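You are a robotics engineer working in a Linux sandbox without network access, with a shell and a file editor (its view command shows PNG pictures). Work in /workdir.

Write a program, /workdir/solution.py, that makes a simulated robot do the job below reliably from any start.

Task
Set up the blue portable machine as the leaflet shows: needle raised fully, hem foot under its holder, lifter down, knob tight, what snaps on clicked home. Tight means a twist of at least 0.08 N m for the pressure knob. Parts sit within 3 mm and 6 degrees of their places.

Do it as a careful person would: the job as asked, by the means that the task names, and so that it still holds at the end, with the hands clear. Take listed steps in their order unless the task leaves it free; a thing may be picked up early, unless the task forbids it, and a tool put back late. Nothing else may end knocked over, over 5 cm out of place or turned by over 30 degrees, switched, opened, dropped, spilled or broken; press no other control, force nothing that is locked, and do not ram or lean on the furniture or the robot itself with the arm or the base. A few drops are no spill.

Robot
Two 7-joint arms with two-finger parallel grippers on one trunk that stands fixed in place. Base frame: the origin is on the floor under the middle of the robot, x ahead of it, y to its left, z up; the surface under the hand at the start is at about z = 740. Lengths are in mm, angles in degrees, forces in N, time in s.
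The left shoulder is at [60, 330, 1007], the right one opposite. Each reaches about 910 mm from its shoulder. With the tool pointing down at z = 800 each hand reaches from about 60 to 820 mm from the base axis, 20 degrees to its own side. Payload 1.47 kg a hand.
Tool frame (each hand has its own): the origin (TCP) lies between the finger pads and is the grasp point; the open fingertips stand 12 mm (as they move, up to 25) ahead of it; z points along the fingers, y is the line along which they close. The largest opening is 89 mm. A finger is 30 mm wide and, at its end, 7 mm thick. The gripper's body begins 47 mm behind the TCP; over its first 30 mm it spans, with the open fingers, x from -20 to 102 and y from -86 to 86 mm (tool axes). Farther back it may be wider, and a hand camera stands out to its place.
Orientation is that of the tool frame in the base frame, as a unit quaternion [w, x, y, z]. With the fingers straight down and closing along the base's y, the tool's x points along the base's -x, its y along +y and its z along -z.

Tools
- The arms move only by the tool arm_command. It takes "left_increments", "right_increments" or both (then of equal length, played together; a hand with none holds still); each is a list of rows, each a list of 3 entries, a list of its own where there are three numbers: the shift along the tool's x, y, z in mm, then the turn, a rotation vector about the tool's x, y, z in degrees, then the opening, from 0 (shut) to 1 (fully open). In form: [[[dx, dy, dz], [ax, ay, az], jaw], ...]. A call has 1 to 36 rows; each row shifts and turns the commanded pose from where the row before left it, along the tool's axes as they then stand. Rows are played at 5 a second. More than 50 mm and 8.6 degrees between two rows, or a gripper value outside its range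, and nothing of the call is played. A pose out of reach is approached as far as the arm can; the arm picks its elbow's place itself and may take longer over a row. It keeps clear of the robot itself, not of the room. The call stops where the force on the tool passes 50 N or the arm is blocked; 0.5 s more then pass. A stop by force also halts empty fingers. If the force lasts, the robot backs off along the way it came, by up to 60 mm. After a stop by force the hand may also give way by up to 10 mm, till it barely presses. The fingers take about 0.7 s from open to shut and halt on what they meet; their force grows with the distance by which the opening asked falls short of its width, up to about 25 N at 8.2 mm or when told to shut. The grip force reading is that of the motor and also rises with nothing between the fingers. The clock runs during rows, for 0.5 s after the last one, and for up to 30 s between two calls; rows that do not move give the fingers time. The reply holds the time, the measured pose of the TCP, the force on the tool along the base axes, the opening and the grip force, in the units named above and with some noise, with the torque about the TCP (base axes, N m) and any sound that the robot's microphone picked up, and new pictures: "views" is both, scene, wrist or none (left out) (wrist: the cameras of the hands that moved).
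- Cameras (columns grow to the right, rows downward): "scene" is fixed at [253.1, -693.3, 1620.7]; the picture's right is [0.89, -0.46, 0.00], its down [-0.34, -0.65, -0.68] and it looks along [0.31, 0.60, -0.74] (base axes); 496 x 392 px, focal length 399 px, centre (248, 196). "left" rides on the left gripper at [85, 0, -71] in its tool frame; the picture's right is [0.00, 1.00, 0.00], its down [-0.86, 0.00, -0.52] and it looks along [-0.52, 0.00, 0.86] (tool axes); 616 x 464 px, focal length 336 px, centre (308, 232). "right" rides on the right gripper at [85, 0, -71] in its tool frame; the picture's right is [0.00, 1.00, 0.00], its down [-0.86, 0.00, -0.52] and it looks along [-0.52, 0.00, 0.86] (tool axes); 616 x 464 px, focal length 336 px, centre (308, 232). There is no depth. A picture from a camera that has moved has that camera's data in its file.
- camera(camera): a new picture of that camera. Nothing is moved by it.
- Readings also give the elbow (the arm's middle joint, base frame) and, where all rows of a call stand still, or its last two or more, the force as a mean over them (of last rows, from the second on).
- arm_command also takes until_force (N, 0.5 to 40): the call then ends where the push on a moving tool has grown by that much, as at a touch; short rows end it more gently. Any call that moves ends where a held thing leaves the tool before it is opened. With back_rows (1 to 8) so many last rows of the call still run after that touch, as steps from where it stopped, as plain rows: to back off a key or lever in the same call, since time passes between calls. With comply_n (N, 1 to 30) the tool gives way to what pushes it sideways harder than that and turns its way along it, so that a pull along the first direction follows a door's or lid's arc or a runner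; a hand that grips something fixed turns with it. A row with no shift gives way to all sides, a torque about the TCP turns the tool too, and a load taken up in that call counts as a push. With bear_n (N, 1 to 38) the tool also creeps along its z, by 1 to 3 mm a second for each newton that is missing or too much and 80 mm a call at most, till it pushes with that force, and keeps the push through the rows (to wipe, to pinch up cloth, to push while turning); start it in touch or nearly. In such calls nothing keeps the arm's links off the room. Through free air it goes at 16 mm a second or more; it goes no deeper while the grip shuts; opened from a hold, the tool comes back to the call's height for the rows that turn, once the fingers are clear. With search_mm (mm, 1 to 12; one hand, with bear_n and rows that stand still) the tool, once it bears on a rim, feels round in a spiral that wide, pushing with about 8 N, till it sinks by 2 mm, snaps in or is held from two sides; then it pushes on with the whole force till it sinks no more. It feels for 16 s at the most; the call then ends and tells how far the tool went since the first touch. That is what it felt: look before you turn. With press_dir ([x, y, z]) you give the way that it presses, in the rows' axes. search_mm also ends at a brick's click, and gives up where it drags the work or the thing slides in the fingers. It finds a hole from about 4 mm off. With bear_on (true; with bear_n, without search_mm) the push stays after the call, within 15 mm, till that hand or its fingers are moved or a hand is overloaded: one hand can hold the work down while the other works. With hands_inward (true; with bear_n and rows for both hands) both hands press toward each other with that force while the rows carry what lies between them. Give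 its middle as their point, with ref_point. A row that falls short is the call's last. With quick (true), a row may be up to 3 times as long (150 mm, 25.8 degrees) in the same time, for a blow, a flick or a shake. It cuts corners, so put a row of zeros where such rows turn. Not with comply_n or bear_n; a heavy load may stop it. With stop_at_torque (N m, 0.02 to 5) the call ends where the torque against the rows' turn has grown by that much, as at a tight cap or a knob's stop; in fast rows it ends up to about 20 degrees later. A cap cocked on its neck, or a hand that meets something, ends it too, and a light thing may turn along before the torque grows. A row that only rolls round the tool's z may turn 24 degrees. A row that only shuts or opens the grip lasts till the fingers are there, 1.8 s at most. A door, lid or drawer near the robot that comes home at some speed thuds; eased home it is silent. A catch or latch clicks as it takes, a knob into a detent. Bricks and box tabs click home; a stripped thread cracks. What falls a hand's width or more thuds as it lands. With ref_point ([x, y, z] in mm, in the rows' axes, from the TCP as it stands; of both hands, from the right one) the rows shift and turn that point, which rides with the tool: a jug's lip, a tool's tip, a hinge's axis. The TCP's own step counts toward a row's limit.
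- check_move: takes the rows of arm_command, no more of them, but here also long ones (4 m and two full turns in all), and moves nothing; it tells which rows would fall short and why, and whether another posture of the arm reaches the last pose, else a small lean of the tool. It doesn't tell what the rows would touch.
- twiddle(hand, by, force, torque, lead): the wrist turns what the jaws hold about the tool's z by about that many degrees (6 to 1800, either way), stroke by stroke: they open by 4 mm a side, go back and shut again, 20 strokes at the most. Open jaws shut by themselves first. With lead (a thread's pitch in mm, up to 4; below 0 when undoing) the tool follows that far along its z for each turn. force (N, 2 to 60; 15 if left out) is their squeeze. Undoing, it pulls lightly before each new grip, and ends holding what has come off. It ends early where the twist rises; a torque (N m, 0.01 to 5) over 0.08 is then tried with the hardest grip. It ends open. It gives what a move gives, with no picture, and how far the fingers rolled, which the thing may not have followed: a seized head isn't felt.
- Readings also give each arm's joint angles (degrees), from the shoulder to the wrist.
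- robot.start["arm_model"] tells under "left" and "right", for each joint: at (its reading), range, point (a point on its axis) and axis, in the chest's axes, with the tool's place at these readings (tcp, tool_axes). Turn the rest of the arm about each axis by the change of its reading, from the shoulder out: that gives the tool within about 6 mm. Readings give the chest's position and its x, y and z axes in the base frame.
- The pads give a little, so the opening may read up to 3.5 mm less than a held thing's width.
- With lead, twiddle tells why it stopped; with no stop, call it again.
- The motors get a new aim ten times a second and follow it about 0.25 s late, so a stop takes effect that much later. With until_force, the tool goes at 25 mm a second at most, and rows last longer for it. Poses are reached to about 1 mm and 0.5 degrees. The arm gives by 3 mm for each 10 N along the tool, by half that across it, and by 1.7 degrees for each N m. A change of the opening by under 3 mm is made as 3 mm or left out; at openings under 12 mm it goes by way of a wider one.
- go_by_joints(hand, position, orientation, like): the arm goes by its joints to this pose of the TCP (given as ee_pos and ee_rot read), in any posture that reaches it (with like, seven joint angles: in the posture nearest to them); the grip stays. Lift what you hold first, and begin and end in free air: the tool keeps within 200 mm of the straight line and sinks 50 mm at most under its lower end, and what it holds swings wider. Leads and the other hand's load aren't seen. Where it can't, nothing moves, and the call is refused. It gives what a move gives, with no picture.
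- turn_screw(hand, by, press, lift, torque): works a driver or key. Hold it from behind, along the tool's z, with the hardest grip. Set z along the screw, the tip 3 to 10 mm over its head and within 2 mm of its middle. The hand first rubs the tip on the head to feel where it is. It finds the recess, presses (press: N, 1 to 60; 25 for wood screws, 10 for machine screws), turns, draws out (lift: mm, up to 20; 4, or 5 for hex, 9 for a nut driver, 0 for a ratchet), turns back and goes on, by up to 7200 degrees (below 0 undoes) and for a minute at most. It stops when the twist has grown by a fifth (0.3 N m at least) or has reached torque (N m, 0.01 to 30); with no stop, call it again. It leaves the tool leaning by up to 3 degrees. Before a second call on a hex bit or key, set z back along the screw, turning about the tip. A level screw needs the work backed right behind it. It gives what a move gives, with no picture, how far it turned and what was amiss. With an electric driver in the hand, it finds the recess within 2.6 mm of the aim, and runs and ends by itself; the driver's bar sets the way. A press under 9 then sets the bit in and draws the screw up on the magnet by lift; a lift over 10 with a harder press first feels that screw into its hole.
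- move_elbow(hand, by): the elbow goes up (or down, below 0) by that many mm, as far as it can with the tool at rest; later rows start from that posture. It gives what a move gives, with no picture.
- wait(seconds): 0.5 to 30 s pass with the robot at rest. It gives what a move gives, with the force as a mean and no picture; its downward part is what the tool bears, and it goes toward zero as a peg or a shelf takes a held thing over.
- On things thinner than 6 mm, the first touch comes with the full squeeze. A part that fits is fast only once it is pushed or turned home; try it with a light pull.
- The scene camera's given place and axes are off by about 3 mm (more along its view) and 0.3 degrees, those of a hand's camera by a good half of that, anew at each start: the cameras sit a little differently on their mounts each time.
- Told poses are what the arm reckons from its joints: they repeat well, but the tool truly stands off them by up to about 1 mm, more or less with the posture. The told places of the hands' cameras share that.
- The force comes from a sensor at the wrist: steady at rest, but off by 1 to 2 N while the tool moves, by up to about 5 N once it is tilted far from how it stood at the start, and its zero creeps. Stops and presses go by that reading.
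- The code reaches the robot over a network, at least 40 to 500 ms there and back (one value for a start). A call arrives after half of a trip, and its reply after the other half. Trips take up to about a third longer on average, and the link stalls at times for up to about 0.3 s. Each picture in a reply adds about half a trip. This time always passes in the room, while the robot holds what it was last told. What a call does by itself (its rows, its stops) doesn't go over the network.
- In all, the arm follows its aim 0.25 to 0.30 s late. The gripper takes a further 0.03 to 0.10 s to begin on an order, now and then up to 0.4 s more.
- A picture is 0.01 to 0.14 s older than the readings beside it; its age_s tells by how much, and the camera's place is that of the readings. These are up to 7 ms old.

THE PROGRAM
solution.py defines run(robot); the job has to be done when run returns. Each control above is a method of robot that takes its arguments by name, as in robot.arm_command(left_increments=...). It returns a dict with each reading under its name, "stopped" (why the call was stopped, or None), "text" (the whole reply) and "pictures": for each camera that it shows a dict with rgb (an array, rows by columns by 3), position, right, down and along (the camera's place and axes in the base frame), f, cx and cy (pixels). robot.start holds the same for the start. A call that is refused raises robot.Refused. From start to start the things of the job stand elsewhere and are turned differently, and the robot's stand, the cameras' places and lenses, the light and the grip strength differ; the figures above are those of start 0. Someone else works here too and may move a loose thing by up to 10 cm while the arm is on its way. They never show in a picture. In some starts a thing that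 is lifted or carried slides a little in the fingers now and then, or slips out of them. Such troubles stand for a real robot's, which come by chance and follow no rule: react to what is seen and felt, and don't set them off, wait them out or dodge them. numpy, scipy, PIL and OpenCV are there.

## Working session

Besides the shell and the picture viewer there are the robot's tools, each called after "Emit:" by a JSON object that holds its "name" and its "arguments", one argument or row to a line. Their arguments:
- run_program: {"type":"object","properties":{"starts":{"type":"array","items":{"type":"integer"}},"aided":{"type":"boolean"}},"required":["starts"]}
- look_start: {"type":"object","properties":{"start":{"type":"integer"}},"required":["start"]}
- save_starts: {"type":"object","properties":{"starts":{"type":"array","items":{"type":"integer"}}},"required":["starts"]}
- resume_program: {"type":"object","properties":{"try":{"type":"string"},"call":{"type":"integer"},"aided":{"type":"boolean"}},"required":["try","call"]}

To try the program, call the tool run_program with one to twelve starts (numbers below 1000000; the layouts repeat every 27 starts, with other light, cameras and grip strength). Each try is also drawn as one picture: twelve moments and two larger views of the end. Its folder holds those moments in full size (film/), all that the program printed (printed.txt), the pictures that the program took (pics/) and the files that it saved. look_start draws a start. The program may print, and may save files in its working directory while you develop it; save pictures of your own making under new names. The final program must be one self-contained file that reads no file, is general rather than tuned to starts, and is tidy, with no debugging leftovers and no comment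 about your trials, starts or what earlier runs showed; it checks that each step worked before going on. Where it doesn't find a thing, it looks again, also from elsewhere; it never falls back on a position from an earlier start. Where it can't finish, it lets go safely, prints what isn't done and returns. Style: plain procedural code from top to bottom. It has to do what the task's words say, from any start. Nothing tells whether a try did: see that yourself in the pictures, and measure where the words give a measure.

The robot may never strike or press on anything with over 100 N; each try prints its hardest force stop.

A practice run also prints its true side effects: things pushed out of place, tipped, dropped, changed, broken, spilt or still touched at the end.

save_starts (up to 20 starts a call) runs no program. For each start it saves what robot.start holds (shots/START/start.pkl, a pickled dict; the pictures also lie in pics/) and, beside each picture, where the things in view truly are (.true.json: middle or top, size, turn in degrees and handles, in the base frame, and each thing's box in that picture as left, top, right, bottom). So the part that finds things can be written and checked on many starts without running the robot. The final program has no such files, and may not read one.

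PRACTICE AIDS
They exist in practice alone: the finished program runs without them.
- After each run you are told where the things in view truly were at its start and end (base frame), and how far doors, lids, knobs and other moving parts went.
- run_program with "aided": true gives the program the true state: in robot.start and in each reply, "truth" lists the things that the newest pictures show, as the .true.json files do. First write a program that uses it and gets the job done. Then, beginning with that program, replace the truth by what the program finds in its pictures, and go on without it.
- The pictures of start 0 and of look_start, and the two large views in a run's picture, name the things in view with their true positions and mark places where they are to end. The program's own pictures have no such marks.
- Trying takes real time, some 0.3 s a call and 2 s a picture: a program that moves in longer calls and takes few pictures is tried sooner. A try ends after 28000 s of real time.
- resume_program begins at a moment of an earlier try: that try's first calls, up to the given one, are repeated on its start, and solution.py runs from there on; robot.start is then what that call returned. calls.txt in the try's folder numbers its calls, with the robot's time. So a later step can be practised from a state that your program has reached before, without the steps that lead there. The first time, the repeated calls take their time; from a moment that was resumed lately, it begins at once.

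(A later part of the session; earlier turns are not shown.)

View /workdir/tmp/o.png

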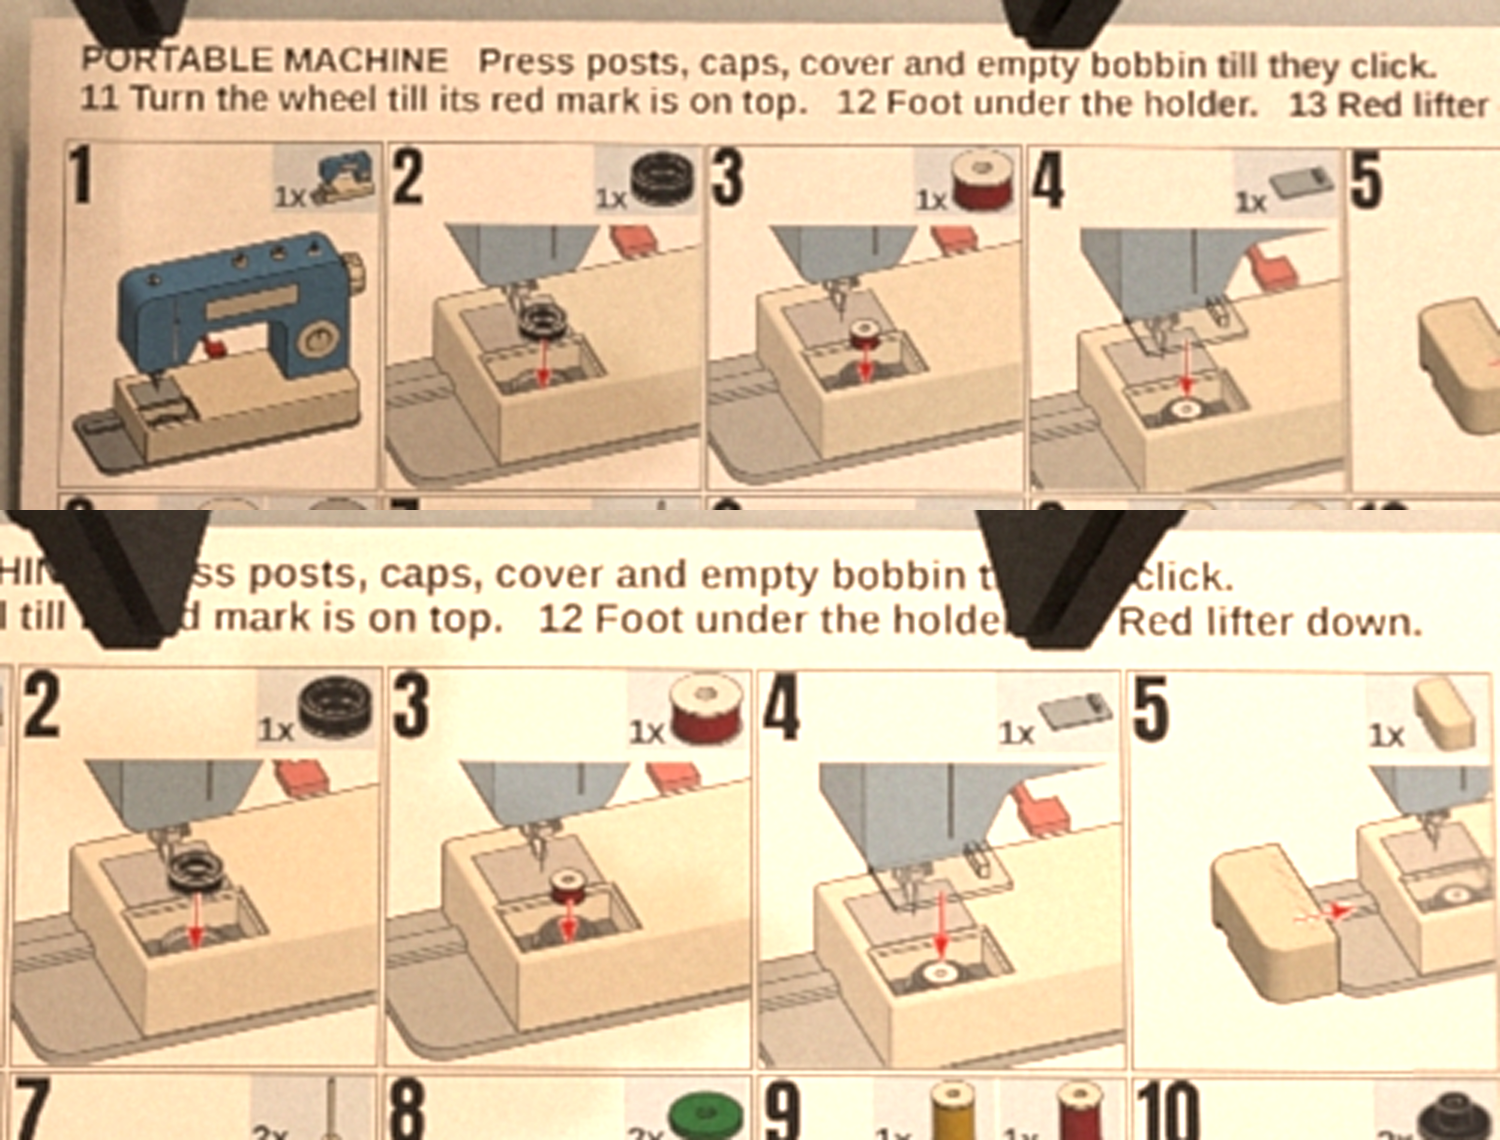

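```bash
cd /workdir && wc src/*.py && cat src/a_base.py src/b_arm.py src/c_edges.py
```

```text
   82   228  1701 src/a_base.py
  142  1097  6855 src/b_arm.py
  104   687  4816 src/c_edges.py
  318  1761 13959 src/d_move.py
   39   417  2628 src/e_world.py
   71   509  3722 src/f_camera.py
   63   627  4438 src/g_parts.py
  189  1476 10160 src/h_find.py
  127   691  5383 src/i_look.py
  184  1308  9416 src/j_grip.py
  219  1399 10510 src/k_place.py
   87   501  3851 src/l_controls.py
   96   561  4739 src/m_job.py
 1721 11262 82178 total
import heapq

import cv2
import numpy as np
from scipy.spatial.transform import Rotation

X, Y, Z = np.eye(3)
HANDS = ('left', 'right')
TABLE = 740.0
S = {}


class Trouble(Exception):
    """A step did not work out; the text says what was seen or felt."""


class Moved(Trouble):
    """The machine may have been shifted and has to be found anew."""


# ---------------------------------------------------------------- poses

def vec(*v):
    return np.array(v, float)


def unit(v):
    return np.asarray(v, float) / np.linalg.norm(v)


def turn(axis, deg):
    return Rotation.from_rotvec(unit(axis) * np.radians(deg)).as_matrix()


def pose(p=(0, 0, 0), R=np.eye(3)):
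    T = np.eye(4)
    T[:3, :3], T[:3, 3] = R, p
    return T


def flat(x, y, z, yaw=0.0):
    return pose((x, y, z), turn(Z, yaw))


def inv(T):
    return pose(-T[:3, :3].T @ T[:3, 3], T[:3, :3].T)


def at(T, p):
    return np.asarray(p, float) @ T[:3, :3].T + T[:3, 3]


def shifted(T, d):
    return pose(T[:3, 3] + d, T[:3, :3])


def swung(T, point, axis, deg):
    R = turn(axis, deg)
    return pose(point - R @ point, R) @ T


def rotvec(R):
    return np.degrees(Rotation.from_matrix(R).as_rotvec())


def nudge(x):
    """A pose from a shift (mm) and a rotation vector (degrees)."""
    return pose(x[:3], Rotation.from_rotvec(np.radians(x[3:6])).as_matrix())


def yaw_of(T):
    return np.degrees(np.arctan2(T[1, 0], T[0, 0]))


def wrap(deg):
    return (deg + 180) % 360 - 180


def aim(heading, lean, roll=180):
    """Tool axes: fingers leaning from straight down toward the heading; roll 180 has the camera on top."""
    return turn(Z, heading) @ turn(Y, -lean) @ np.diag([-1.0, 1.0, -1.0]) @ turn(Z, roll)


# ---------------------------------------------------------------- the arms' geometry

LOW = vec(-175, -116, -175, -3, -175, -95, -175)
HIGH = vec(175, 118, 175, 181, 175, 178, 175)
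SHOULDER = {'left': vec(60, 330, 1007), 'right': vec(60, -330, 1007)}
SENSE = {'left': vec(-1, 1, -1, 1, -1, 1, -1), 'right': np.ones(7)}
UPPER, FORE, PALM = vec(52.5, 0, 293), vec(-77.5, 0, 342.5), vec(-76, 0, 246.8)
FLIP = np.diag([-1.0, -1.0, 1.0])
WIDEST = 88.7
FINGERS, ARM = 14, 10
NEVER = 1000


def spin(axis, angles):
    i, j = (0, 1) if axis == 'z' else (2, 0)
    R = np.zeros(np.shape(angles) + (3, 3)) + np.eye(3)
    R[..., i, i] = R[..., j, j] = np.cos(angles)
    R[..., j, i] = np.sin(angles)
    R[..., i, j] = -np.sin(angles)
    return R


def links(hand, joints):
    """Elbow, wrist, tool and joint axes for rows of joint angles."""
    a = np.radians(np.atleast_2d(joints) * SENSE[hand])
    R, axes, frames = np.eye(3), [], []
    for k, axis in enumerate('zyzyzyz'):
        R = R @ spin(axis, a[:, k])
        frames.append(R)
        axes.append(R[:, :, 2 if axis == 'z' else 1] * SENSE[hand][k])
    elbow = SHOULDER[hand] + frames[2] @ UPPER
    wrist = elbow + frames[3] @ FORE
    tcp = wrist + frames[5] @ PALM
    pivots = [SHOULDER[hand] + 0 * tcp] * 3 + [elbow, wrist, wrist, tcp]
    return dict(elbow=elbow, wrist=wrist, p=tcp, R=R @ FLIP, axes=np.stack(axes, 1), pivots=np.stack(pivots, 1))


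def tool_pose(hand, joints):
    arm = links(hand, joints)
    return pose(arm['p'][0], arm['R'][0])


def postures(hand, T, step=4.0):
    """Rows of joint angles that put the tool at T, one for each angle of the last joint and each branch."""
    last = np.arange(-170, 171, step)
    R6 = T[:3, :3] @ FLIP @ spin('z', -np.radians(last * SENSE[hand][6]))
    span = T[:3, 3] - R6 @ PALM - SHOULDER[hand]
    d = np.linalg.norm(span, axis=1, keepdims=True)
    u, la, lb = span / d, np.linalg.norm(UPPER), np.linalg.norm(FORE)
    out = []
    with np.errstate(invalid='ignore', divide='ignore'):
        a4 = np.arccos((d[:, 0] ** 2 - la ** 2 - lb ** 2) / (2 * la * lb))
        a4 += np.arctan2(UPPER[0], UPPER[2]) - np.arctan2(FORE[0], FORE[2])
        local = (spin('y', -a4) @ UPPER + FORE) / d
        ux, uz = np.sum(u * R6[:, :, 0], 1), np.sum(u * R6[:, :, 2], 1)
        for bend in (1, -1):
            a6 = np.arctan2(-ux, uz) + bend * np.arccos(local[:, 2] / np.hypot(ux, uz))
            R5 = R6 @ spin('y', -a6)
            v = np.einsum('nij,ni->nj', R5, u) * np.sign(local[:, :1])
            a5 = -np.arctan2(v[:, 1], v[:, 0])
            R3 = R5 @ spin('z', -a5) @ spin('y', -a4)
            for s in (1, -1):
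                a1, a3 = np.arctan2(s * R3[:, 1, 2], s * R3[:, 0, 2]), np.arctan2(s * R3[:, 2, 1], -s * R3[:, 2, 0])
                q = np.degrees(np.c_[a1, s * np.arccos(R3[:, 2, 2]), a3, a4, a5, a6]) * SENSE[hand][:6]
                out.append(np.c_[wrap(q), last])
        q = np.vstack(out)
        return q[np.all((q > LOW) & (q < HIGH), 1)]


def between(A, B, step, degrees):
    """Poses along the straight way from A to B, with B and without A."""
    rv = rotvec(A[:3, :3].T @ B[:3, :3])
    d = B[:3, 3] - A[:3, 3]
    n = int(max(np.linalg.norm(d) / step, np.linalg.norm(rv) / degrees)) + 1
    return [shifted(A @ nudge(np.r_[0, 0, 0, rv * k / n]), d * k / n) for k in range(1, n + 1)]


def follow(hand, joints, T):
    """The least change of the joints that takes the tool to a nearby pose, and what it then misses by."""
    for _ in range(3):
        arm = links(hand, joints)
        miss = np.c_[T[:3, 3] - arm['p'], 200 * np.radians(rotvec(T[:3, :3] @ arm['R'].transpose(0, 2, 1)))]
        J = np.concatenate([np.cross(arm['axes'], arm['p'][:, None] - arm['pivots']), 200 * arm['axes']], 2)
        step = J @ np.linalg.solve(J.transpose(0, 2, 1) @ J + 4 * np.eye(6), miss[..., None])
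        joints = joints + np.clip(np.degrees(step[..., 0]), -25, 25)
    return joints, np.linalg.norm(miss, axis=1)


def tip_depth(width):
    """How far the fingertips stand ahead of the tool's origin at this opening."""
    return np.sqrt(55.0 ** 2 - (width / 2 - 8.9) ** 2) - 30.0


def hand_balls(width):
    """The hand as balls (x, y, z, radius) in the tool's frame; the first ones are the fingers."""
    w, tip = width / 2, tip_depth(width)
    half = [(x, w + 4, tip - 4, 4) for x in (-11, 0, 11)]
    half += [(x, w + 6, tip - z, 6) for x in (-9, 9) for z in (14, 26)]
    half += [(x, w + 10, tip - 42, 11) for x in (-7, 7)]
    half += [(0, w + 26, tip - 56, 17), (0, w + 30, tip - 72, 17), (0, 28, -75, 29), (0, 18, -115, 39)]
    balls = [(x, s * y, z, r) for x, y, z, r in half for s in (1, -1)]
    balls += [(-42, y, z, 17) for y in (-18, 18) for z in (-93, -112)]
    return np.array(balls + [(87, 0, -81, 24), (58, 0, -108, 18), (0, 0, -160, 44), (0, 0, -205, 48), (0, 0, -245, 52)])


def arm_balls(hand, joints, width, load=()):
    """Centres of the balls of hand, load and arm for rows of joint angles, and their radii."""
    arm = links(hand, joints)
    tool = np.vstack([np.reshape(load, (-1, 4)), hand_balls(width)])
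    centres = [np.einsum('nij,kj->nki', arm['R'], tool[:, :3]) + arm['p'][:, None]]
    forearm = arm['axes'][:, 4] * SENSE[hand][4]
    centres += [(arm['wrist'] - k * forearm)[:, None] for k in (0, 50, 100, 160, 220, 290)] + [arm['elbow'][:, None]]
    return np.concatenate(centres, 1), np.r_[tool[:, 3], 58, 60, 60, 58, 60, 70, 85]


def block(T, x0, x1, y0, y1, z0, z1):
    return inv(T @ flat((x0 + x1) / 2, (y0 + y1) / 2, (z0 + z1) / 2)), vec(x1 - x0, y1 - y0, z1 - z0) / 2


def gaps(centres, radii, blocks):
    """Each ball's distance from the nearest block."""
    gap = np.full(centres.shape[:-1], 500.0)
    for back, half in blocks:
        d = np.abs(at(back, centres)) - half
        gap = np.minimum(gap, np.linalg.norm(np.maximum(d, 0), axis=-1) + np.minimum(d.max(-1), 0))
    return gap - radii


def strain(hand, joints):
    """How awkward postures are: near the joints' ends, stretched out, folded up, with a straight wrist, or with the elbow low or aside."""
    arm = links(hand, joints)
    spare = np.minimum(joints - LOW, HIGH - joints)
    cost = np.sum(np.maximum(0, 25 - spare) ** 2, 1) * 0.2 + NEVER * (spare.min(1) < 3) + 0.15 * np.maximum(0, 20 - np.abs(joints[:, 5])) ** 2
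    upper, span = arm['elbow'] - SHOULDER[hand], arm['wrist'] - SHOULDER[hand]
    length = np.linalg.norm(span, axis=1)
    cost += 0.08 * np.maximum(0, length - 610) ** 2 + 0.02 * np.maximum(0, 300 - length) ** 2 + NEVER * ((length > 646) | (length < 205))
    side = np.cross(span, Z)
    cost += 0.15 * np.abs(np.sum(upper * side, 1)) / (np.linalg.norm(side, axis=1) + 1)
    cost += 0.3 * np.maximum(0, 60 - upper[:, 2]) + np.maximum(0, np.abs(joints[:, 0]) - 90)
    return cost + 0.15 * (np.abs(joints[:, 2]) + 0.5 * np.abs(joints[:, 4]))


# ---------------------------------------------------------------- edge models in pictures

def project(pic, points):
    c = (np.asarray(points, float) - pic['T'][:3, 3]) @ pic['T'][:3, :3]
    return c[..., :2] / np.maximum(c[..., 2:], 1) * pic['f'] + pic['centre']


def on_level(pic, uv, z):
    """Where the rays through these pixels meet the level z."""
    uv = (np.asarray(uv, float) - pic['centre']) / pic['f']
    d = np.concatenate([uv, np.ones(uv.shape[:-1] + (1,))], -1) @ pic['T'][:3, :3].T
    return pic['T'][:3, 3] + d * ((z - pic['T'][2, 3]) / np.minimum(d[..., 2:], -1e-3))


def sample(image, uv, how=cv2.INTER_LINEAR):
    uv = np.asarray(uv, np.float32)
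    n = uv.size // 2
    grid = np.resize(uv.reshape(-1, 2), (-(-n // 512) * 512, 2)).reshape(-1, 512, 2)
    out = cv2.remap(image, grid, None, how, borderMode=cv2.BORDER_REPLICATE)
    return out.reshape((-1,) + image.shape[2:])[:n].reshape(uv.shape[:-1] + image.shape[2:])


def shows(pic, points):
    """Which points lie in the picture and are not masked."""
    uv = project(pic, points)
    inside = np.all((uv > 3) & (uv < np.array(pic['rgb'].shape[1::-1]) - 4), -1)
    return inside & (sample(pic['hidden'], uv, cv2.INTER_NEAREST) == 0)


def arc(centre, r, n=36, start=0, end=360, u=X, v=Y):
    """Edge points on a circle; each row holds a point and the edge's direction there."""
    a = np.radians(start + (np.arange(n) + 0.5) * (end - start) / n)[:, None]
    return np.hstack([centre + r * (np.cos(a) * u + np.sin(a) * v), np.cos(a) * v - np.sin(a) * u])


def line(a, b, n=10):
    a, b = np.array(a, float), np.array(b, float)
    return np.hstack([a + (b - a) * (np.arange(n)[:, None] + 1) / (n + 1), np.tile(unit(b - a), (n, 1))])


def outline(corners, gap=3.0):
    ends = zip(corners, list(corners[1:]) + [corners[0]])
    return np.vstack([line(a, b, max(1, int(np.linalg.norm(np.subtract(a, b)) / gap))) for a, b in ends])


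def rectangle(x0, x1, y0, y1, z, gap=3.0):
    return outline([(x0, y0, z), (x1, y0, z), (x1, y1, z), (x0, y1, z)], gap)


def placed(T, model):
    return np.hstack([at(T, model[:, :3]), model[:, 3:] @ T[:3, :3].T])


def across(pic, model):
    """Pixels of a model's points, and the picture's directions along and across the edge."""
    uv = project(pic, model[..., :3])
    along = project(pic, model[..., :3] + 0.1 * model[..., 3:]) - uv
    along /= np.linalg.norm(along, axis=-1, keepdims=True) + 1e-9
    return uv, along, along[..., ::-1] * (-1, 1)


def nearest_edges(pic, model, reach):
    """For each model point the best edge within reach (pixels): its place, normal and strength."""
    uv, along, normal = across(pic, model)
    s = np.arange(-reach - 1, reach + 1.01, 0.25)
    grid = uv[:, None] + normal[:, None] * s[:, None]
    profile = sum(sample(pic['soft'], grid + k * along[:, None], cv2.INTER_CUBIC) for k in (-1, 0, 1)) / 3
    step = np.linalg.norm(profile[:, 4:] - profile[:, :-4], axis=2)
    s = s[2:-2]
    peak = (step[:, 1:-1] >= step[:, :-2]) & (step[:, 1:-1] >= step[:, 2:])
    score = peak * np.sqrt(step[:, 1:-1]) * np.exp(-0.5 * (s[1:-1] / reach) ** 2)
    rows, i = np.arange(len(uv)), score.argmax(1) + 1
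    a, b, c = step[rows, i - 1], step[rows, i], step[rows, i + 1]
    offset = s[i] + np.clip(0.125 * (a - c) / np.minimum(a - 2 * b + c, -1e-6), -0.25, 0.25)
    shade = np.linalg.norm(profile[rows, i + 2], axis=1)
    return uv + normal * offset[:, None], normal, (score.max(1) > 0) * b / np.sqrt(shade + 30)


def fit_edges(pics, models, spread, reaches=(4, 2.5, 1.5), start=None):
    """Fit parameters, each expected within its spread of zero, so that models(x) lie on the pictures' edges.

    Gives the parameters and the share of the visible model points that found their edge."""
    spread = np.array(spread, float)
    x = np.zeros(len(spread)) if start is None else np.array(start, float)
    for reach in reaches:
        found, visible = [], 0
        for pic, model in zip(pics, models(x)):
            uv, normal, strength = nearest_edges(pic, model, reach)
            seen = shows(pic, model[:, :3])
            found.append((uv, normal, seen & (strength > 0.35)))
            visible += seen.sum()

        def misses(x):
            return np.concatenate([np.sum((project(pic, model[ok, :3]) - uv[ok]) * normal[ok], 1)
                                   for pic, model, (uv, normal, ok) in zip(pics, models(x), found)])

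        for _ in range(3):
            miss = misses(x)
            J = np.array([(misses(x + d * 0.01) - miss) / 0.01 for d in np.eye(len(x))]).T
            weight = 1 / (1 + (miss / max(0.4, reach / 4)) ** 2)
            x = x - np.linalg.solve(J.T * weight @ J + np.diag(spread ** -2.0), J.T @ (weight * miss) + x / spread ** 2)
    return x, np.sum(np.abs(misses(x)) < 0.8) / max(visible, 12)
```

```bash
cd /workdir && cat src/d_move.py src/e_world.py src/f_camera.py
```

```text
# ---------------------------------------------------------------- moving

def note(reply):
    for hand in HANDS:
        if hand + '_ee_pos' in reply:
            w, x, y, z = reply[hand + '_ee_rot']
            S[hand].update(T=pose(reply[hand + '_ee_pos'], Rotation.from_quat([x, y, z, w]).as_matrix()),
                           joints=np.array(reply[hand + '_joint angles'], float),
                           force=np.array(reply[hand + '_ft_force'], float),
                           torque=np.array(reply[hand + '_ft_torque'], float),
                           width=float(reply[hand + '_grip_width']))
    sounds = ' '.join(reply['text'].split('heard:')[1:])
    S['clicks'] += any(word in sounds for word in ('click', 'snap', 'pop'))
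    return reply


def here(hand):
    return S[hand]['T']


def other(hand):
    return HANDS[hand == 'left']


def play(hand, rows, **options):
    """Play rows of shift and turn with the opening that the hand was last told."""
    rows = [[list(map(float, r[:3])), list(map(float, r[3:])), float(S[hand]['jaw'] / WIDEST)] for r in rows]
    for k in range(0, len(rows), 36):
        reply = note(S['robot'].arm_command(**{hand + '_increments': rows[k:k + 36]}, **options))
        if reply['stopped']:
            break
    return reply


def glide(hand, *way, step=20.0, degrees=6.0, rest=0, **options):
    """Take the tool straight through these poses; step is the length of a row."""
    rows, last = [], here(hand)
    for T in way:
        for P in between(last, T, step, degrees):
            D, last = inv(last) @ P, P
            rows.append(np.r_[D[:3, 3], rotvec(D[:3, :3])])
    return play(hand, rows + [np.zeros(6)] * rest, **options)


def upset(stopped):
    """The trouble that a stop in free air means."""
    return Trouble(stopped) if 'held thing' in stopped else Moved(stopped)


def go(hand, *way, **options):
    """Glide through free air."""
    stopped = glide(hand, *way, **options)['stopped']
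    if not stopped and np.linalg.norm(here(hand)[:3, 3] - way[-1][:3, 3]) > 3:
        stopped = glide(hand, way[-1], step=8, rest=1)['stopped']
    if stopped:
        raise upset(stopped)


def settle(hand, T):
    """Bring the tool to T within a few tenths of a millimetre."""
    for _ in range(3):
        D = inv(here(hand)) @ T
        miss = np.r_[D[:3, 3], rotvec(D[:3, :3])]
        if np.abs(miss).max() < 0.3:
            return
        if np.abs(miss).max() > 2:
            go(hand, T, step=8, rest=1)
        else:
            play(hand, [0.6 * miss, np.zeros(6)])


def feel(hand, T, force, step=3.0):
    """Glide to T or until the push has grown by the force, and end without pushing; tells whether it has."""
    stopped = glide(hand, T, step=step, degrees=3, until_force=force)['stopped']
    if stopped and 'force on the tool' not in stopped:
        raise Trouble(stopped)
    short = here(hand)[:3, 3] - T[:3, 3]
    if not stopped and np.linalg.norm(short) > 2:
        glide(hand, shifted(here(hand), short), step=8)
    return bool(stopped)


def feel_round(hand):
    """Bear on a rim and feel round for the way in, then ease off."""
    down = (-Z @ here(hand)[:3, :3]).tolist()
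    play(hand, [np.zeros(6)] * 6, bear_n=10, press_dir=down, search_mm=4)
    play(hand, [np.zeros(6)] * 5, bear_n=1, press_dir=down)


def lift(hand, by, step=12.0):
    go(hand, shifted(here(hand), by * Z), step=step)


def jaws(hand, width):
    S[hand]['jaw'] = min(width, WIDEST)
    play(hand, [np.zeros(6)] * 2)
    return S[hand]['width']


# ---------------------------------------------------------------- planning

def load_balls(hand):
    """What the hand holds, as balls in the tool's frame."""
    held = S[hand]['held']
    if not held:
        return []
    x, y, z = PARTS[held['kind']]['size']
    r = min(x, y, max(z / 2, 7))
    spread = [np.linspace(r - half, half - r, int(half / r + 0.9)) if half > r else [0] for half in (x, y, z / 2)]
    centres = at(inv(held['G']), [(a, b, c + z / 2) for a in spread[0] for b in spread[1] for c in spread[2]])
    return np.c_[centres, np.full(len(centres), r * 1.15)]


def clearances(hand, joints, blocks, width, load=()):
    """For rows of joint angles, the arm's balls and each one's distance from the blocks and from the other arm at rest."""
    centres, radii = arm_balls(hand, joints, width, load)
    theirs, their_radii = arm_balls(other(hand), S[other(hand)]['rest'], WIDEST)
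    away = np.linalg.norm(centres[:, :, None] - theirs[0, FINGERS::2], axis=-1) - their_radii[FINGERS::2]
    return centres, np.minimum(gaps(centres, radii, blocks), away.min(2) - radii - 30)


def hand_room(way, width, blocks, fingers):
    """The least distance of the hand from the blocks at these poses; with fingers, of those too, leaving out table and trays."""
    balls = hand_balls(width)
    centres = np.array([at(T, balls[:, :3]) for T in way])
    room = gaps(centres[:, FINGERS:], balls[FINGERS:, 3], blocks).min()
    return min(room, 3 + gaps(centres[:, :FINGERS], balls[:FINGERS, 3], blocks[1 + len(S['trays']):]).min()) if fingers else room


def way_strain(hand, joints, way, blocks):
    """For rows of joint angles at the first pose of a way, how awkward its worst point is."""
    worst = 0
    for T in [way[0]] + [P for A, B in zip(way, way[1:]) for P in between(A, B, 50, 20)]:
        joints, miss = follow(hand, joints, T)
        gap = clearances(hand, joints, blocks, 0)[1][:, -ARM:].min(1)
        worst = np.maximum(worst, strain(hand, joints) + NEVER * ((miss > 1.5) | (gap < 0)) + 1.5 * np.maximum(0, 35 - gap))
    return worst


def best_posture(hand, way, blocks):
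    """The posture at the first pose from which the arm best follows the others, and how awkward that is."""
    start = postures(hand, way[0])
    if not len(start):
        return None, np.inf
    cost = strain(hand, start) + 0.04 * np.abs(start - S[hand]['joints']).sum(1)
    cost += 0.15 * max(0, -way[-1][1, 3] * np.sign(SHOULDER[hand][1]))
    cost += 3 * np.maximum(0, 10 - clearances(hand, start, blocks, 0)[1][:, -ARM:].min(1))
    keep = np.argsort(cost)[:90:2]
    cost = 0.5 * cost[keep] + way_strain(hand, start[keep], way, blocks)
    return start[keep][cost.argmin()], cost.min()


def choose(options, fingers=True):
    """The best of the options with its posture, or None if none will do.

    Each is a dict with hand, way, width and cost, and maybe the thing that it reaches for and a last test."""
    best, blocks = None, {}
    queue = [(option['cost'], k, False) for k, option in enumerate(options)]
    heapq.heapify(queue)
    while queue and queue[0][0] < (best['cost'] - 15 if best else NEVER):
        cost, k, has_room = heapq.heappop(queue)
        option = options[k]
        hand, way, thing = option['hand'], option['way'], option.get('thing')
        if id(thing) not in blocks:
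            blocks[id(thing)] = obstacles(thing)
        if has_room:
            joints, more = best_posture(hand, way, blocks[id(thing)])
            if cost + more < (best['cost'] if best else NEVER) and option.get('test', lambda option: True)(option):
                best = dict(option, joints=joints, cost=cost + more)
        else:
            room = hand_room(way, option['width'], blocks[id(thing)], fingers)
            room = min(room, hand_room(way[:1], WIDEST, blocks[id(thing)], True)) if thing else room
            heapq.heappush(queue, (cost + 5 * max(0, 15 - room) + NEVER * (room < 2), k, True))
    return best


def stepping_stones(hand, joints):
    """Postures above and behind this one."""
    T, out = tool_pose(hand, joints), []
    inward = unit((SHOULDER[hand] - T[:3, 3]) * (1, 1, 0))
    for up, back in ((40, 0), (40, 90), (90, 0), (150, 60), (260, 60), (1120 - T[2, 3], 0), (1130 - T[2, 3], 170)):
        q = joints[None]
        for P in between(T, shifted(T, up * Z + back * inward), 40, 15):
            q, miss = follow(hand, q, P)
        if miss[0] < 2:
            out.append(q[0])
    return out


def bow(hand, a, b):
    """How far a point ahead of the tool strays from a straight line when the joints go evenly from a to b."""
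    arm = links(hand, np.linspace(a, b, 13))
    points = arm['p'] + 80 * arm['R'][:, :, 2]
    return np.linalg.norm(points - np.linspace(points[0], points[-1], 13), axis=1).max()


def find_route(hand, goal, barred):
    """Postures that lead to the goal with the arm clear all the way, without the barred legs; None if there are none."""
    blocks, width, load, now = obstacles(), S[hand]['width'], load_balls(hand), S[hand]['joints']
    ends, room = clearances(hand, np.array([now, goal]), blocks, width, load)

    def clear(a, b):
        if any(min(np.abs(np.r_[a, b] - leg).max(), np.abs(np.r_[b, a] - leg).max()) < 3 for leg in barred):
            return False
        joints = np.linspace(a, b, int(np.abs(b - a).max() / 2) + 3)
        if bow(hand, a, b) > 300:
            return False
        centres, gap = clearances(hand, joints, blocks, width, load)
        need = np.min([room[k] - 3 + 0.08 * np.linalg.norm(centres - ends[k], axis=-1) for k in (0, 1)], 0)
        return bool(np.all(gap > np.minimum(need, 25)))

    if clear(now, goal):
        return [goal]
    rng, home = np.random.default_rng(len(barred)), S[hand]['home']
    trees = [[now]], [[goal]]
    hints = [stepping_stones(hand, q) + [home] for q in (now, goal)]
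    for n in range(2000):
        near, far = trees[n % 2], trees[1 - n % 2]
        base = near[rng.integers(len(near))][-1]
        q = base + rng.normal(size=7) * rng.choice([2, 6, 20]) + rng.uniform(0, 0.3) ** 2 * 3 * (home - base)
        q = hints[n % 2].pop(0) if hints[n % 2] else q
        path = min(near, key=lambda path: np.linalg.norm(path[-1] - q))
        if strain(hand, q[None])[0] < NEVER and clear(path[-1], q):
            near.append(path + [q])
            for rest in sorted(far, key=lambda path: np.linalg.norm(path[-1] - q))[:2]:
                if clear(q, rest[-1]):
                    stones, route = (near[-1] + rest[::-1])[::1 - 2 * (n % 2)], []
                    while len(stones) > 1:
                        stones = stones[next(k for k in range(len(stones) - 1, 0, -1) if k == 1 or clear(stones[0], stones[k])):]
                        route.append(stones[0])
                    return route
    return None


def take_leg(hand, goal):
    """Go evenly by the joints to a posture; tells whether the arm got there.

    With a load the robot takes only ways that are nearly straight, so the leg is cut into short ones,
    and the tool is led along those that it will not take."""
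    start = S[hand]['joints']
    stray, swing = (25, 45) if S[hand]['held'] else (120, 360)
    stops = np.linspace(start, goal, int(max(np.sqrt(bow(hand, start, goal) / stray), np.abs(goal - start).max() / swing)) + 2)
    for last, joints in zip(stops, stops[1:]):
        T = tool_pose(hand, joints)
        x, y, z, w = Rotation.from_matrix(T[:3, :3]).as_quat()
        try:
            reply = note(S['robot'].go_by_joints(hand=hand, position=T[:3, 3].tolist(), orientation=[w, x, y, z], like=joints.tolist()))
            if reply['stopped']:
                raise upset(reply['stopped'])
        except S['robot'].Refused:
            if not S[hand]['held']:
                return False
            go(hand, *[tool_pose(hand, q) for q in np.linspace(last, joints, 4)[1:]], rest=1)
        arm, wanted = links(hand, S[hand]['joints']), links(hand, joints)
        if np.linalg.norm(arm['elbow'] - wanted['elbow']) > 90 or np.linalg.norm(arm['p'] - wanted['p']) > 10:
            return False
    return True


def travel(hand, goal):
    """Go to a posture by a clear route; tells whether that worked."""
    barred, S[hand]['way'] = [], None
    for _ in range(4):
        route = find_route(hand, goal, barred)
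        if route is None:
            break
        for joints in route:
            start = S[hand]['joints']
            if not take_leg(hand, joints):
                barred += [np.r_[start, joints], np.r_[S[hand]['joints'], joints]]
                break
        else:
            return True
    return False


def park(hand):
    if np.abs(S[hand]['joints'] - S[hand]['rest']).max() > 15 and not travel(hand, S[hand]['rest']):
        raise Trouble('the %s arm does not get back to its rest' % hand)


def ready(plan):
    """Whether the tool is at the plan's first pose, in a posture that is about as good as the planned one."""
    hand, way = plan['hand'], plan['way']
    now, planned = way_strain(hand, np.array([S[hand]['joints'], plan['joints']]), way, obstacles(plan.get('thing')))
    return np.all(np.abs(here(hand) - way[0]) < (0.05, 0.05, 0.05, 10)) and now < planned + 120


def begin_at(options, what, fingers=True):
    """Go to the first pose of the best option that the robot will go to, and give that option."""
    for _ in range(4):
        plan = choose(options, fingers)
        if plan is None:
            break
        hand, first = plan['hand'], plan['way'][0]
        park(other(hand))
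        if not ready(plan):
            travel(hand, plan['joints'])
        if ready(plan):
            S[hand]['way'] = plan['way']
            return plan
        options = [o for o in options if o['hand'] != hand or np.any(np.abs(o['way'][0] - first) > (0.2, 0.2, 0.2, 30))]
    raise Trouble('no arm reaches ' + what)


def back_out(hand):
    """Leave the last place of work by the way on which the tool came."""
    way = S[hand]['way']
    S[hand].update(way=None, rest=S[hand]['home'])
    if way and len(way) > 1 and np.linalg.norm(here(hand)[:3, 3] - way[0][:3, 3]) > 10:
        if not S[hand]['held'] and S[hand]['jaw'] == 0 and S[hand]['width'] > 2:
            jaws(hand, S[hand]['width'] + 10)
        if feel(hand, way[1], 10, step=5) and S[hand]['held']:
            jaws(hand, S[hand]['width'] + 7)
            S[hand]['held'] = None
            feel(hand, way[1], 10, step=5)
        feel(hand, way[0], 10, step=5)


# ---------------------------------------------------------------- the machine and the room
# The machine's frame has its origin on the table under the middle of the bobbin pit, x to the back, y to the left.

BED, TOP = 62.0, 237.0
STUD, WINDER = vec(56.4, 3.5, 238.8), vec(50.5, -221, 238.5)
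SOCKETS = {'left': vec(56.6, -118.5, 247), 'right': vec(56.6, -172.7, 247)}
WHEEL, LIFTER = vec(55, -285, 186), vec(64, -64, 150)
BODY = [(19, 92.5, -40, 39, 120, TOP), (19, 92.5, -256, 39, 163, TOP), (8, 92.5, -262, -173, 0, 163), (24, 86, -290, -256, 155, 217),
        (-33, 97, -262, 43, 0, BED), (-37, 101, -270, 102, 0, 12), (-17, 64, -76, -52, 145, 155), (42, 64, -8, 12, 70, 120)]
LEAFLET = pose((182, 0, 0), turn(Y, 35)), (0, 150, 118, 560, 0, 310)

TOP_LINES = np.vstack([line((x, -225, TOP), (x, 15, TOP), 40) for x in (18.8, 92.3)])
STUD_EDGES = arc(STUD, 8.8, 30)
WINDER_EDGES = arc(WINDER, 8.15, 28)
SOCKET_EDGES = {side: np.vstack([arc(p, 9, 30), arc(p, 3, 14)]) for side, p in SOCKETS.items()}
RECESS_EDGES = rectangle(-24.6, 24.6, -36.8, 36.8, BED, 2.5)
RING_EDGES = np.vstack([arc(vec(0, 0, 44.3), r, 44) for r in (20.7, 16.8)])
PLATE_EDGES = np.vstack([rectangle(26.4, 76, -32, 32, BED), rectangle(43.2, 45.2, -3.5, 3.5, BED, 1.2)]
                        + [rectangle(33.8, 61.2, s * 4.7, s * 7.05, BED, 2) for s in (1, -1)])
RAIL_EDGES = np.vstack([line((x, 48, z), (x, 93, z), 16) for x, z in ((54.4, 11.8), (54.4, 15.5), (56.2, 18), (71.8, 18))]
                       + [line((57, 93.9, 18), (71, 93.9, 18), 6), line((-15, 101.4, 11.8), (85, 101.4, 11.8), 30)])
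MARKS = np.vstack([TOP_LINES, STUD_EDGES, WINDER_EDGES, *SOCKET_EDGES.values(), RECESS_EDGES, RING_EDGES, PLATE_EDGES, RAIL_EDGES])


def obstacles(but=None):
    """The room as blocks; the table and the trays come first."""
    M = S['machine']
    if M is None:
        return [block(np.eye(4), 250, 1500, -1500, 1500, 0, 1020), block(np.eye(4), -500, 1500, 560, 900, 0, 2000)]
    blocks = [block(M, -900, 800, -900, 900, -200, 0)] + [block(pose(p), -70, 70, -70, 70, 0, 10) for p in S['trays']]
    room = [(-900, 800, 565, 900, 0, 1500), (400, 800, -900, 900, 0, 1500)]
    studs = [(x - 9, x + 9, y - 9, y + 9, TOP, z) for (x, y, _), z in zip([STUD, WINDER, *SOCKETS.values()], (254, 256, 247, 247))]
    blocks += [block(M, *b) for b in room + BODY + studs] + [block(M @ LEAFLET[0], *LEAFLET[1])]
    things = [(t['kind'], t['T']) for t in S['things'] if t is not but] + [(kind, M @ T) for kind, T in S['fitted'] + S['placed']]
    for kind, T in things:
        blocks += [block(T, *box) for box in PARTS[kind]['boxes']]
    return blocks

# ---------------------------------------------------------------- the hand cameras

MOUNT = pose((85, 0, -70.8), np.array([[0, 1, 0], [-0.856, 0, -0.517], [-0.517, 0, 0.856]]).T)
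OPEN_FINGERS = np.vstack([line(np.multiply(a, (1, s, 1)), np.multiply(b, (1, s, 1)), n) for s in (1, -1) for a, b, n in (
    ((-11.2, 44.35, 10.95), (11.2, 44.35, 10.95), 14), ((-14.15, 44.35, 7), (-14.15, 44.35, -22), 20),
    ((14.72, 52.28, 8.8), (14.72, 52.28, -1.2), 8), ((14.12, 46.85, 12.16), (14.12, 51.78, 12.16), 8),
    ((14.72, 53.2, -8), (14.72, 53.2, -23), 10))])


def veil(pic, corners):
    """Mark the outline of these points as hiding what lies behind."""
    hull = cv2.convexHull(np.clip(project(pic, corners), -9999, 9999).round().astype(np.int32))
    cv2.fillConvexPoly(pic['hidden'], hull, 1)
    cv2.polylines(pic['hidden'], [hull], True, 1, 5)


def corners_of(x0, x1, y0, y1, z0, z1):
    return np.array([(x, y, z) for x in (x0, x1) for y in (y0, y1) for z in (z0, z1)], float)


def colour_cast(pic):
    """How far the camera's tones are off, judged by the wooden table."""
    tones = pic['tone'][::4, ::4].reshape(-1, 3)
    wood = (np.abs(tones[:, 0] - 0.3) < 0.22) & (np.abs(tones[:, 1] + 0.45) < 0.25)
    return np.median(tones[wood], 0) - vec(0.27, -0.37, 0) if wood.mean() > 0.05 else np.zeros(3)


def develop(raw, mount, cast, width):
    """A picture with its camera's true pose, the tool's pose, its tones and a mask of the fingers."""
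    axes = Rotation.from_matrix(np.array([raw['right'], raw['down'], raw['along']]).T).as_matrix()
    told = pose(raw['position'], axes)
    rgb = np.ascontiguousarray(raw['rgb'][..., :3], np.uint8)
    pic = dict(rgb=rgb, soft=cv2.GaussianBlur(rgb.astype(np.float32), (0, 0), 0.7), f=raw['f'],
               centre=vec(raw['cx'], raw['cy']) - 0.5, T=told @ nudge(mount), tool=told @ inv(MOUNT),
               hidden=np.zeros(rgb.shape[:2], np.uint8))
    r, g, b = np.moveaxis(pic['soft'] + 4, -1, 0)
    pic['tone'] = (np.log(np.dstack([r / g, b / g, (r + g + b) / 335])) - cast).astype(np.float32)
    w, tip = width / 2, tip_depth(width)
    for side in (1, -1):
        for y0, y1, z0, z1 in ((w, w + 8, tip - 40, tip), (w + 2, w + 11, tip - 40, tip - 14), (w - 2, w + 60, tip - 62, tip - 38)):
            veil(pic, at(pic['tool'], corners_of(-15.5, 15.5, side * y0, side * y1, z0, z1)))
    return pic


def look(hand):
    play(hand, [np.zeros(6)])
    return develop(S['robot'].camera(camera=hand)['pictures'][hand], S[hand]['mount'], S[hand]['cast'], S[hand]['width'])


def edge_support(pic, models, blur=1.0):
    """For each of many placed models, how much of it lies on edges of the picture (0 to 1)."""
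    image = np.log(cv2.GaussianBlur(pic['soft'], (0, 0), blur) + 20)
    uv, along, normal = across(pic, models)
    cross = np.linalg.norm(sample(image, uv + blur * normal) - sample(image, uv - blur * normal), axis=-1)
    length = np.linalg.norm(sample(image, uv + blur * along) - sample(image, uv - blur * along), axis=-1)
    return np.mean(np.tanh(np.maximum(cross - length, 0) / 0.2) * shows(pic, models[..., :3]), -1)


def mount_error(pic):
    """How the camera truly sits on the hand, from the outline of the open fingers; None if they are not clear."""
    pic = dict(pic, T=MOUNT, hidden=0 * pic['hidden'])

    def fingers(x):
        return placed(MOUNT @ inv(MOUNT @ nudge(x)), OPEN_FINGERS)

    grid = [vec(a, b, c, 0, 0, 0) for a in range(-4, 5) for b in range(-4, 5) for c in range(-6, 7, 2)]
    first = grid[np.argmax(edge_support(pic, np.array([fingers(x) for x in grid]), 1.5))]
    x, share = fit_edges([pic], lambda x: [fingers(x)], [2, 2, 3, 0.17, 0.17, 0.17], start=first)
    return x if share > 0.85 else None
```

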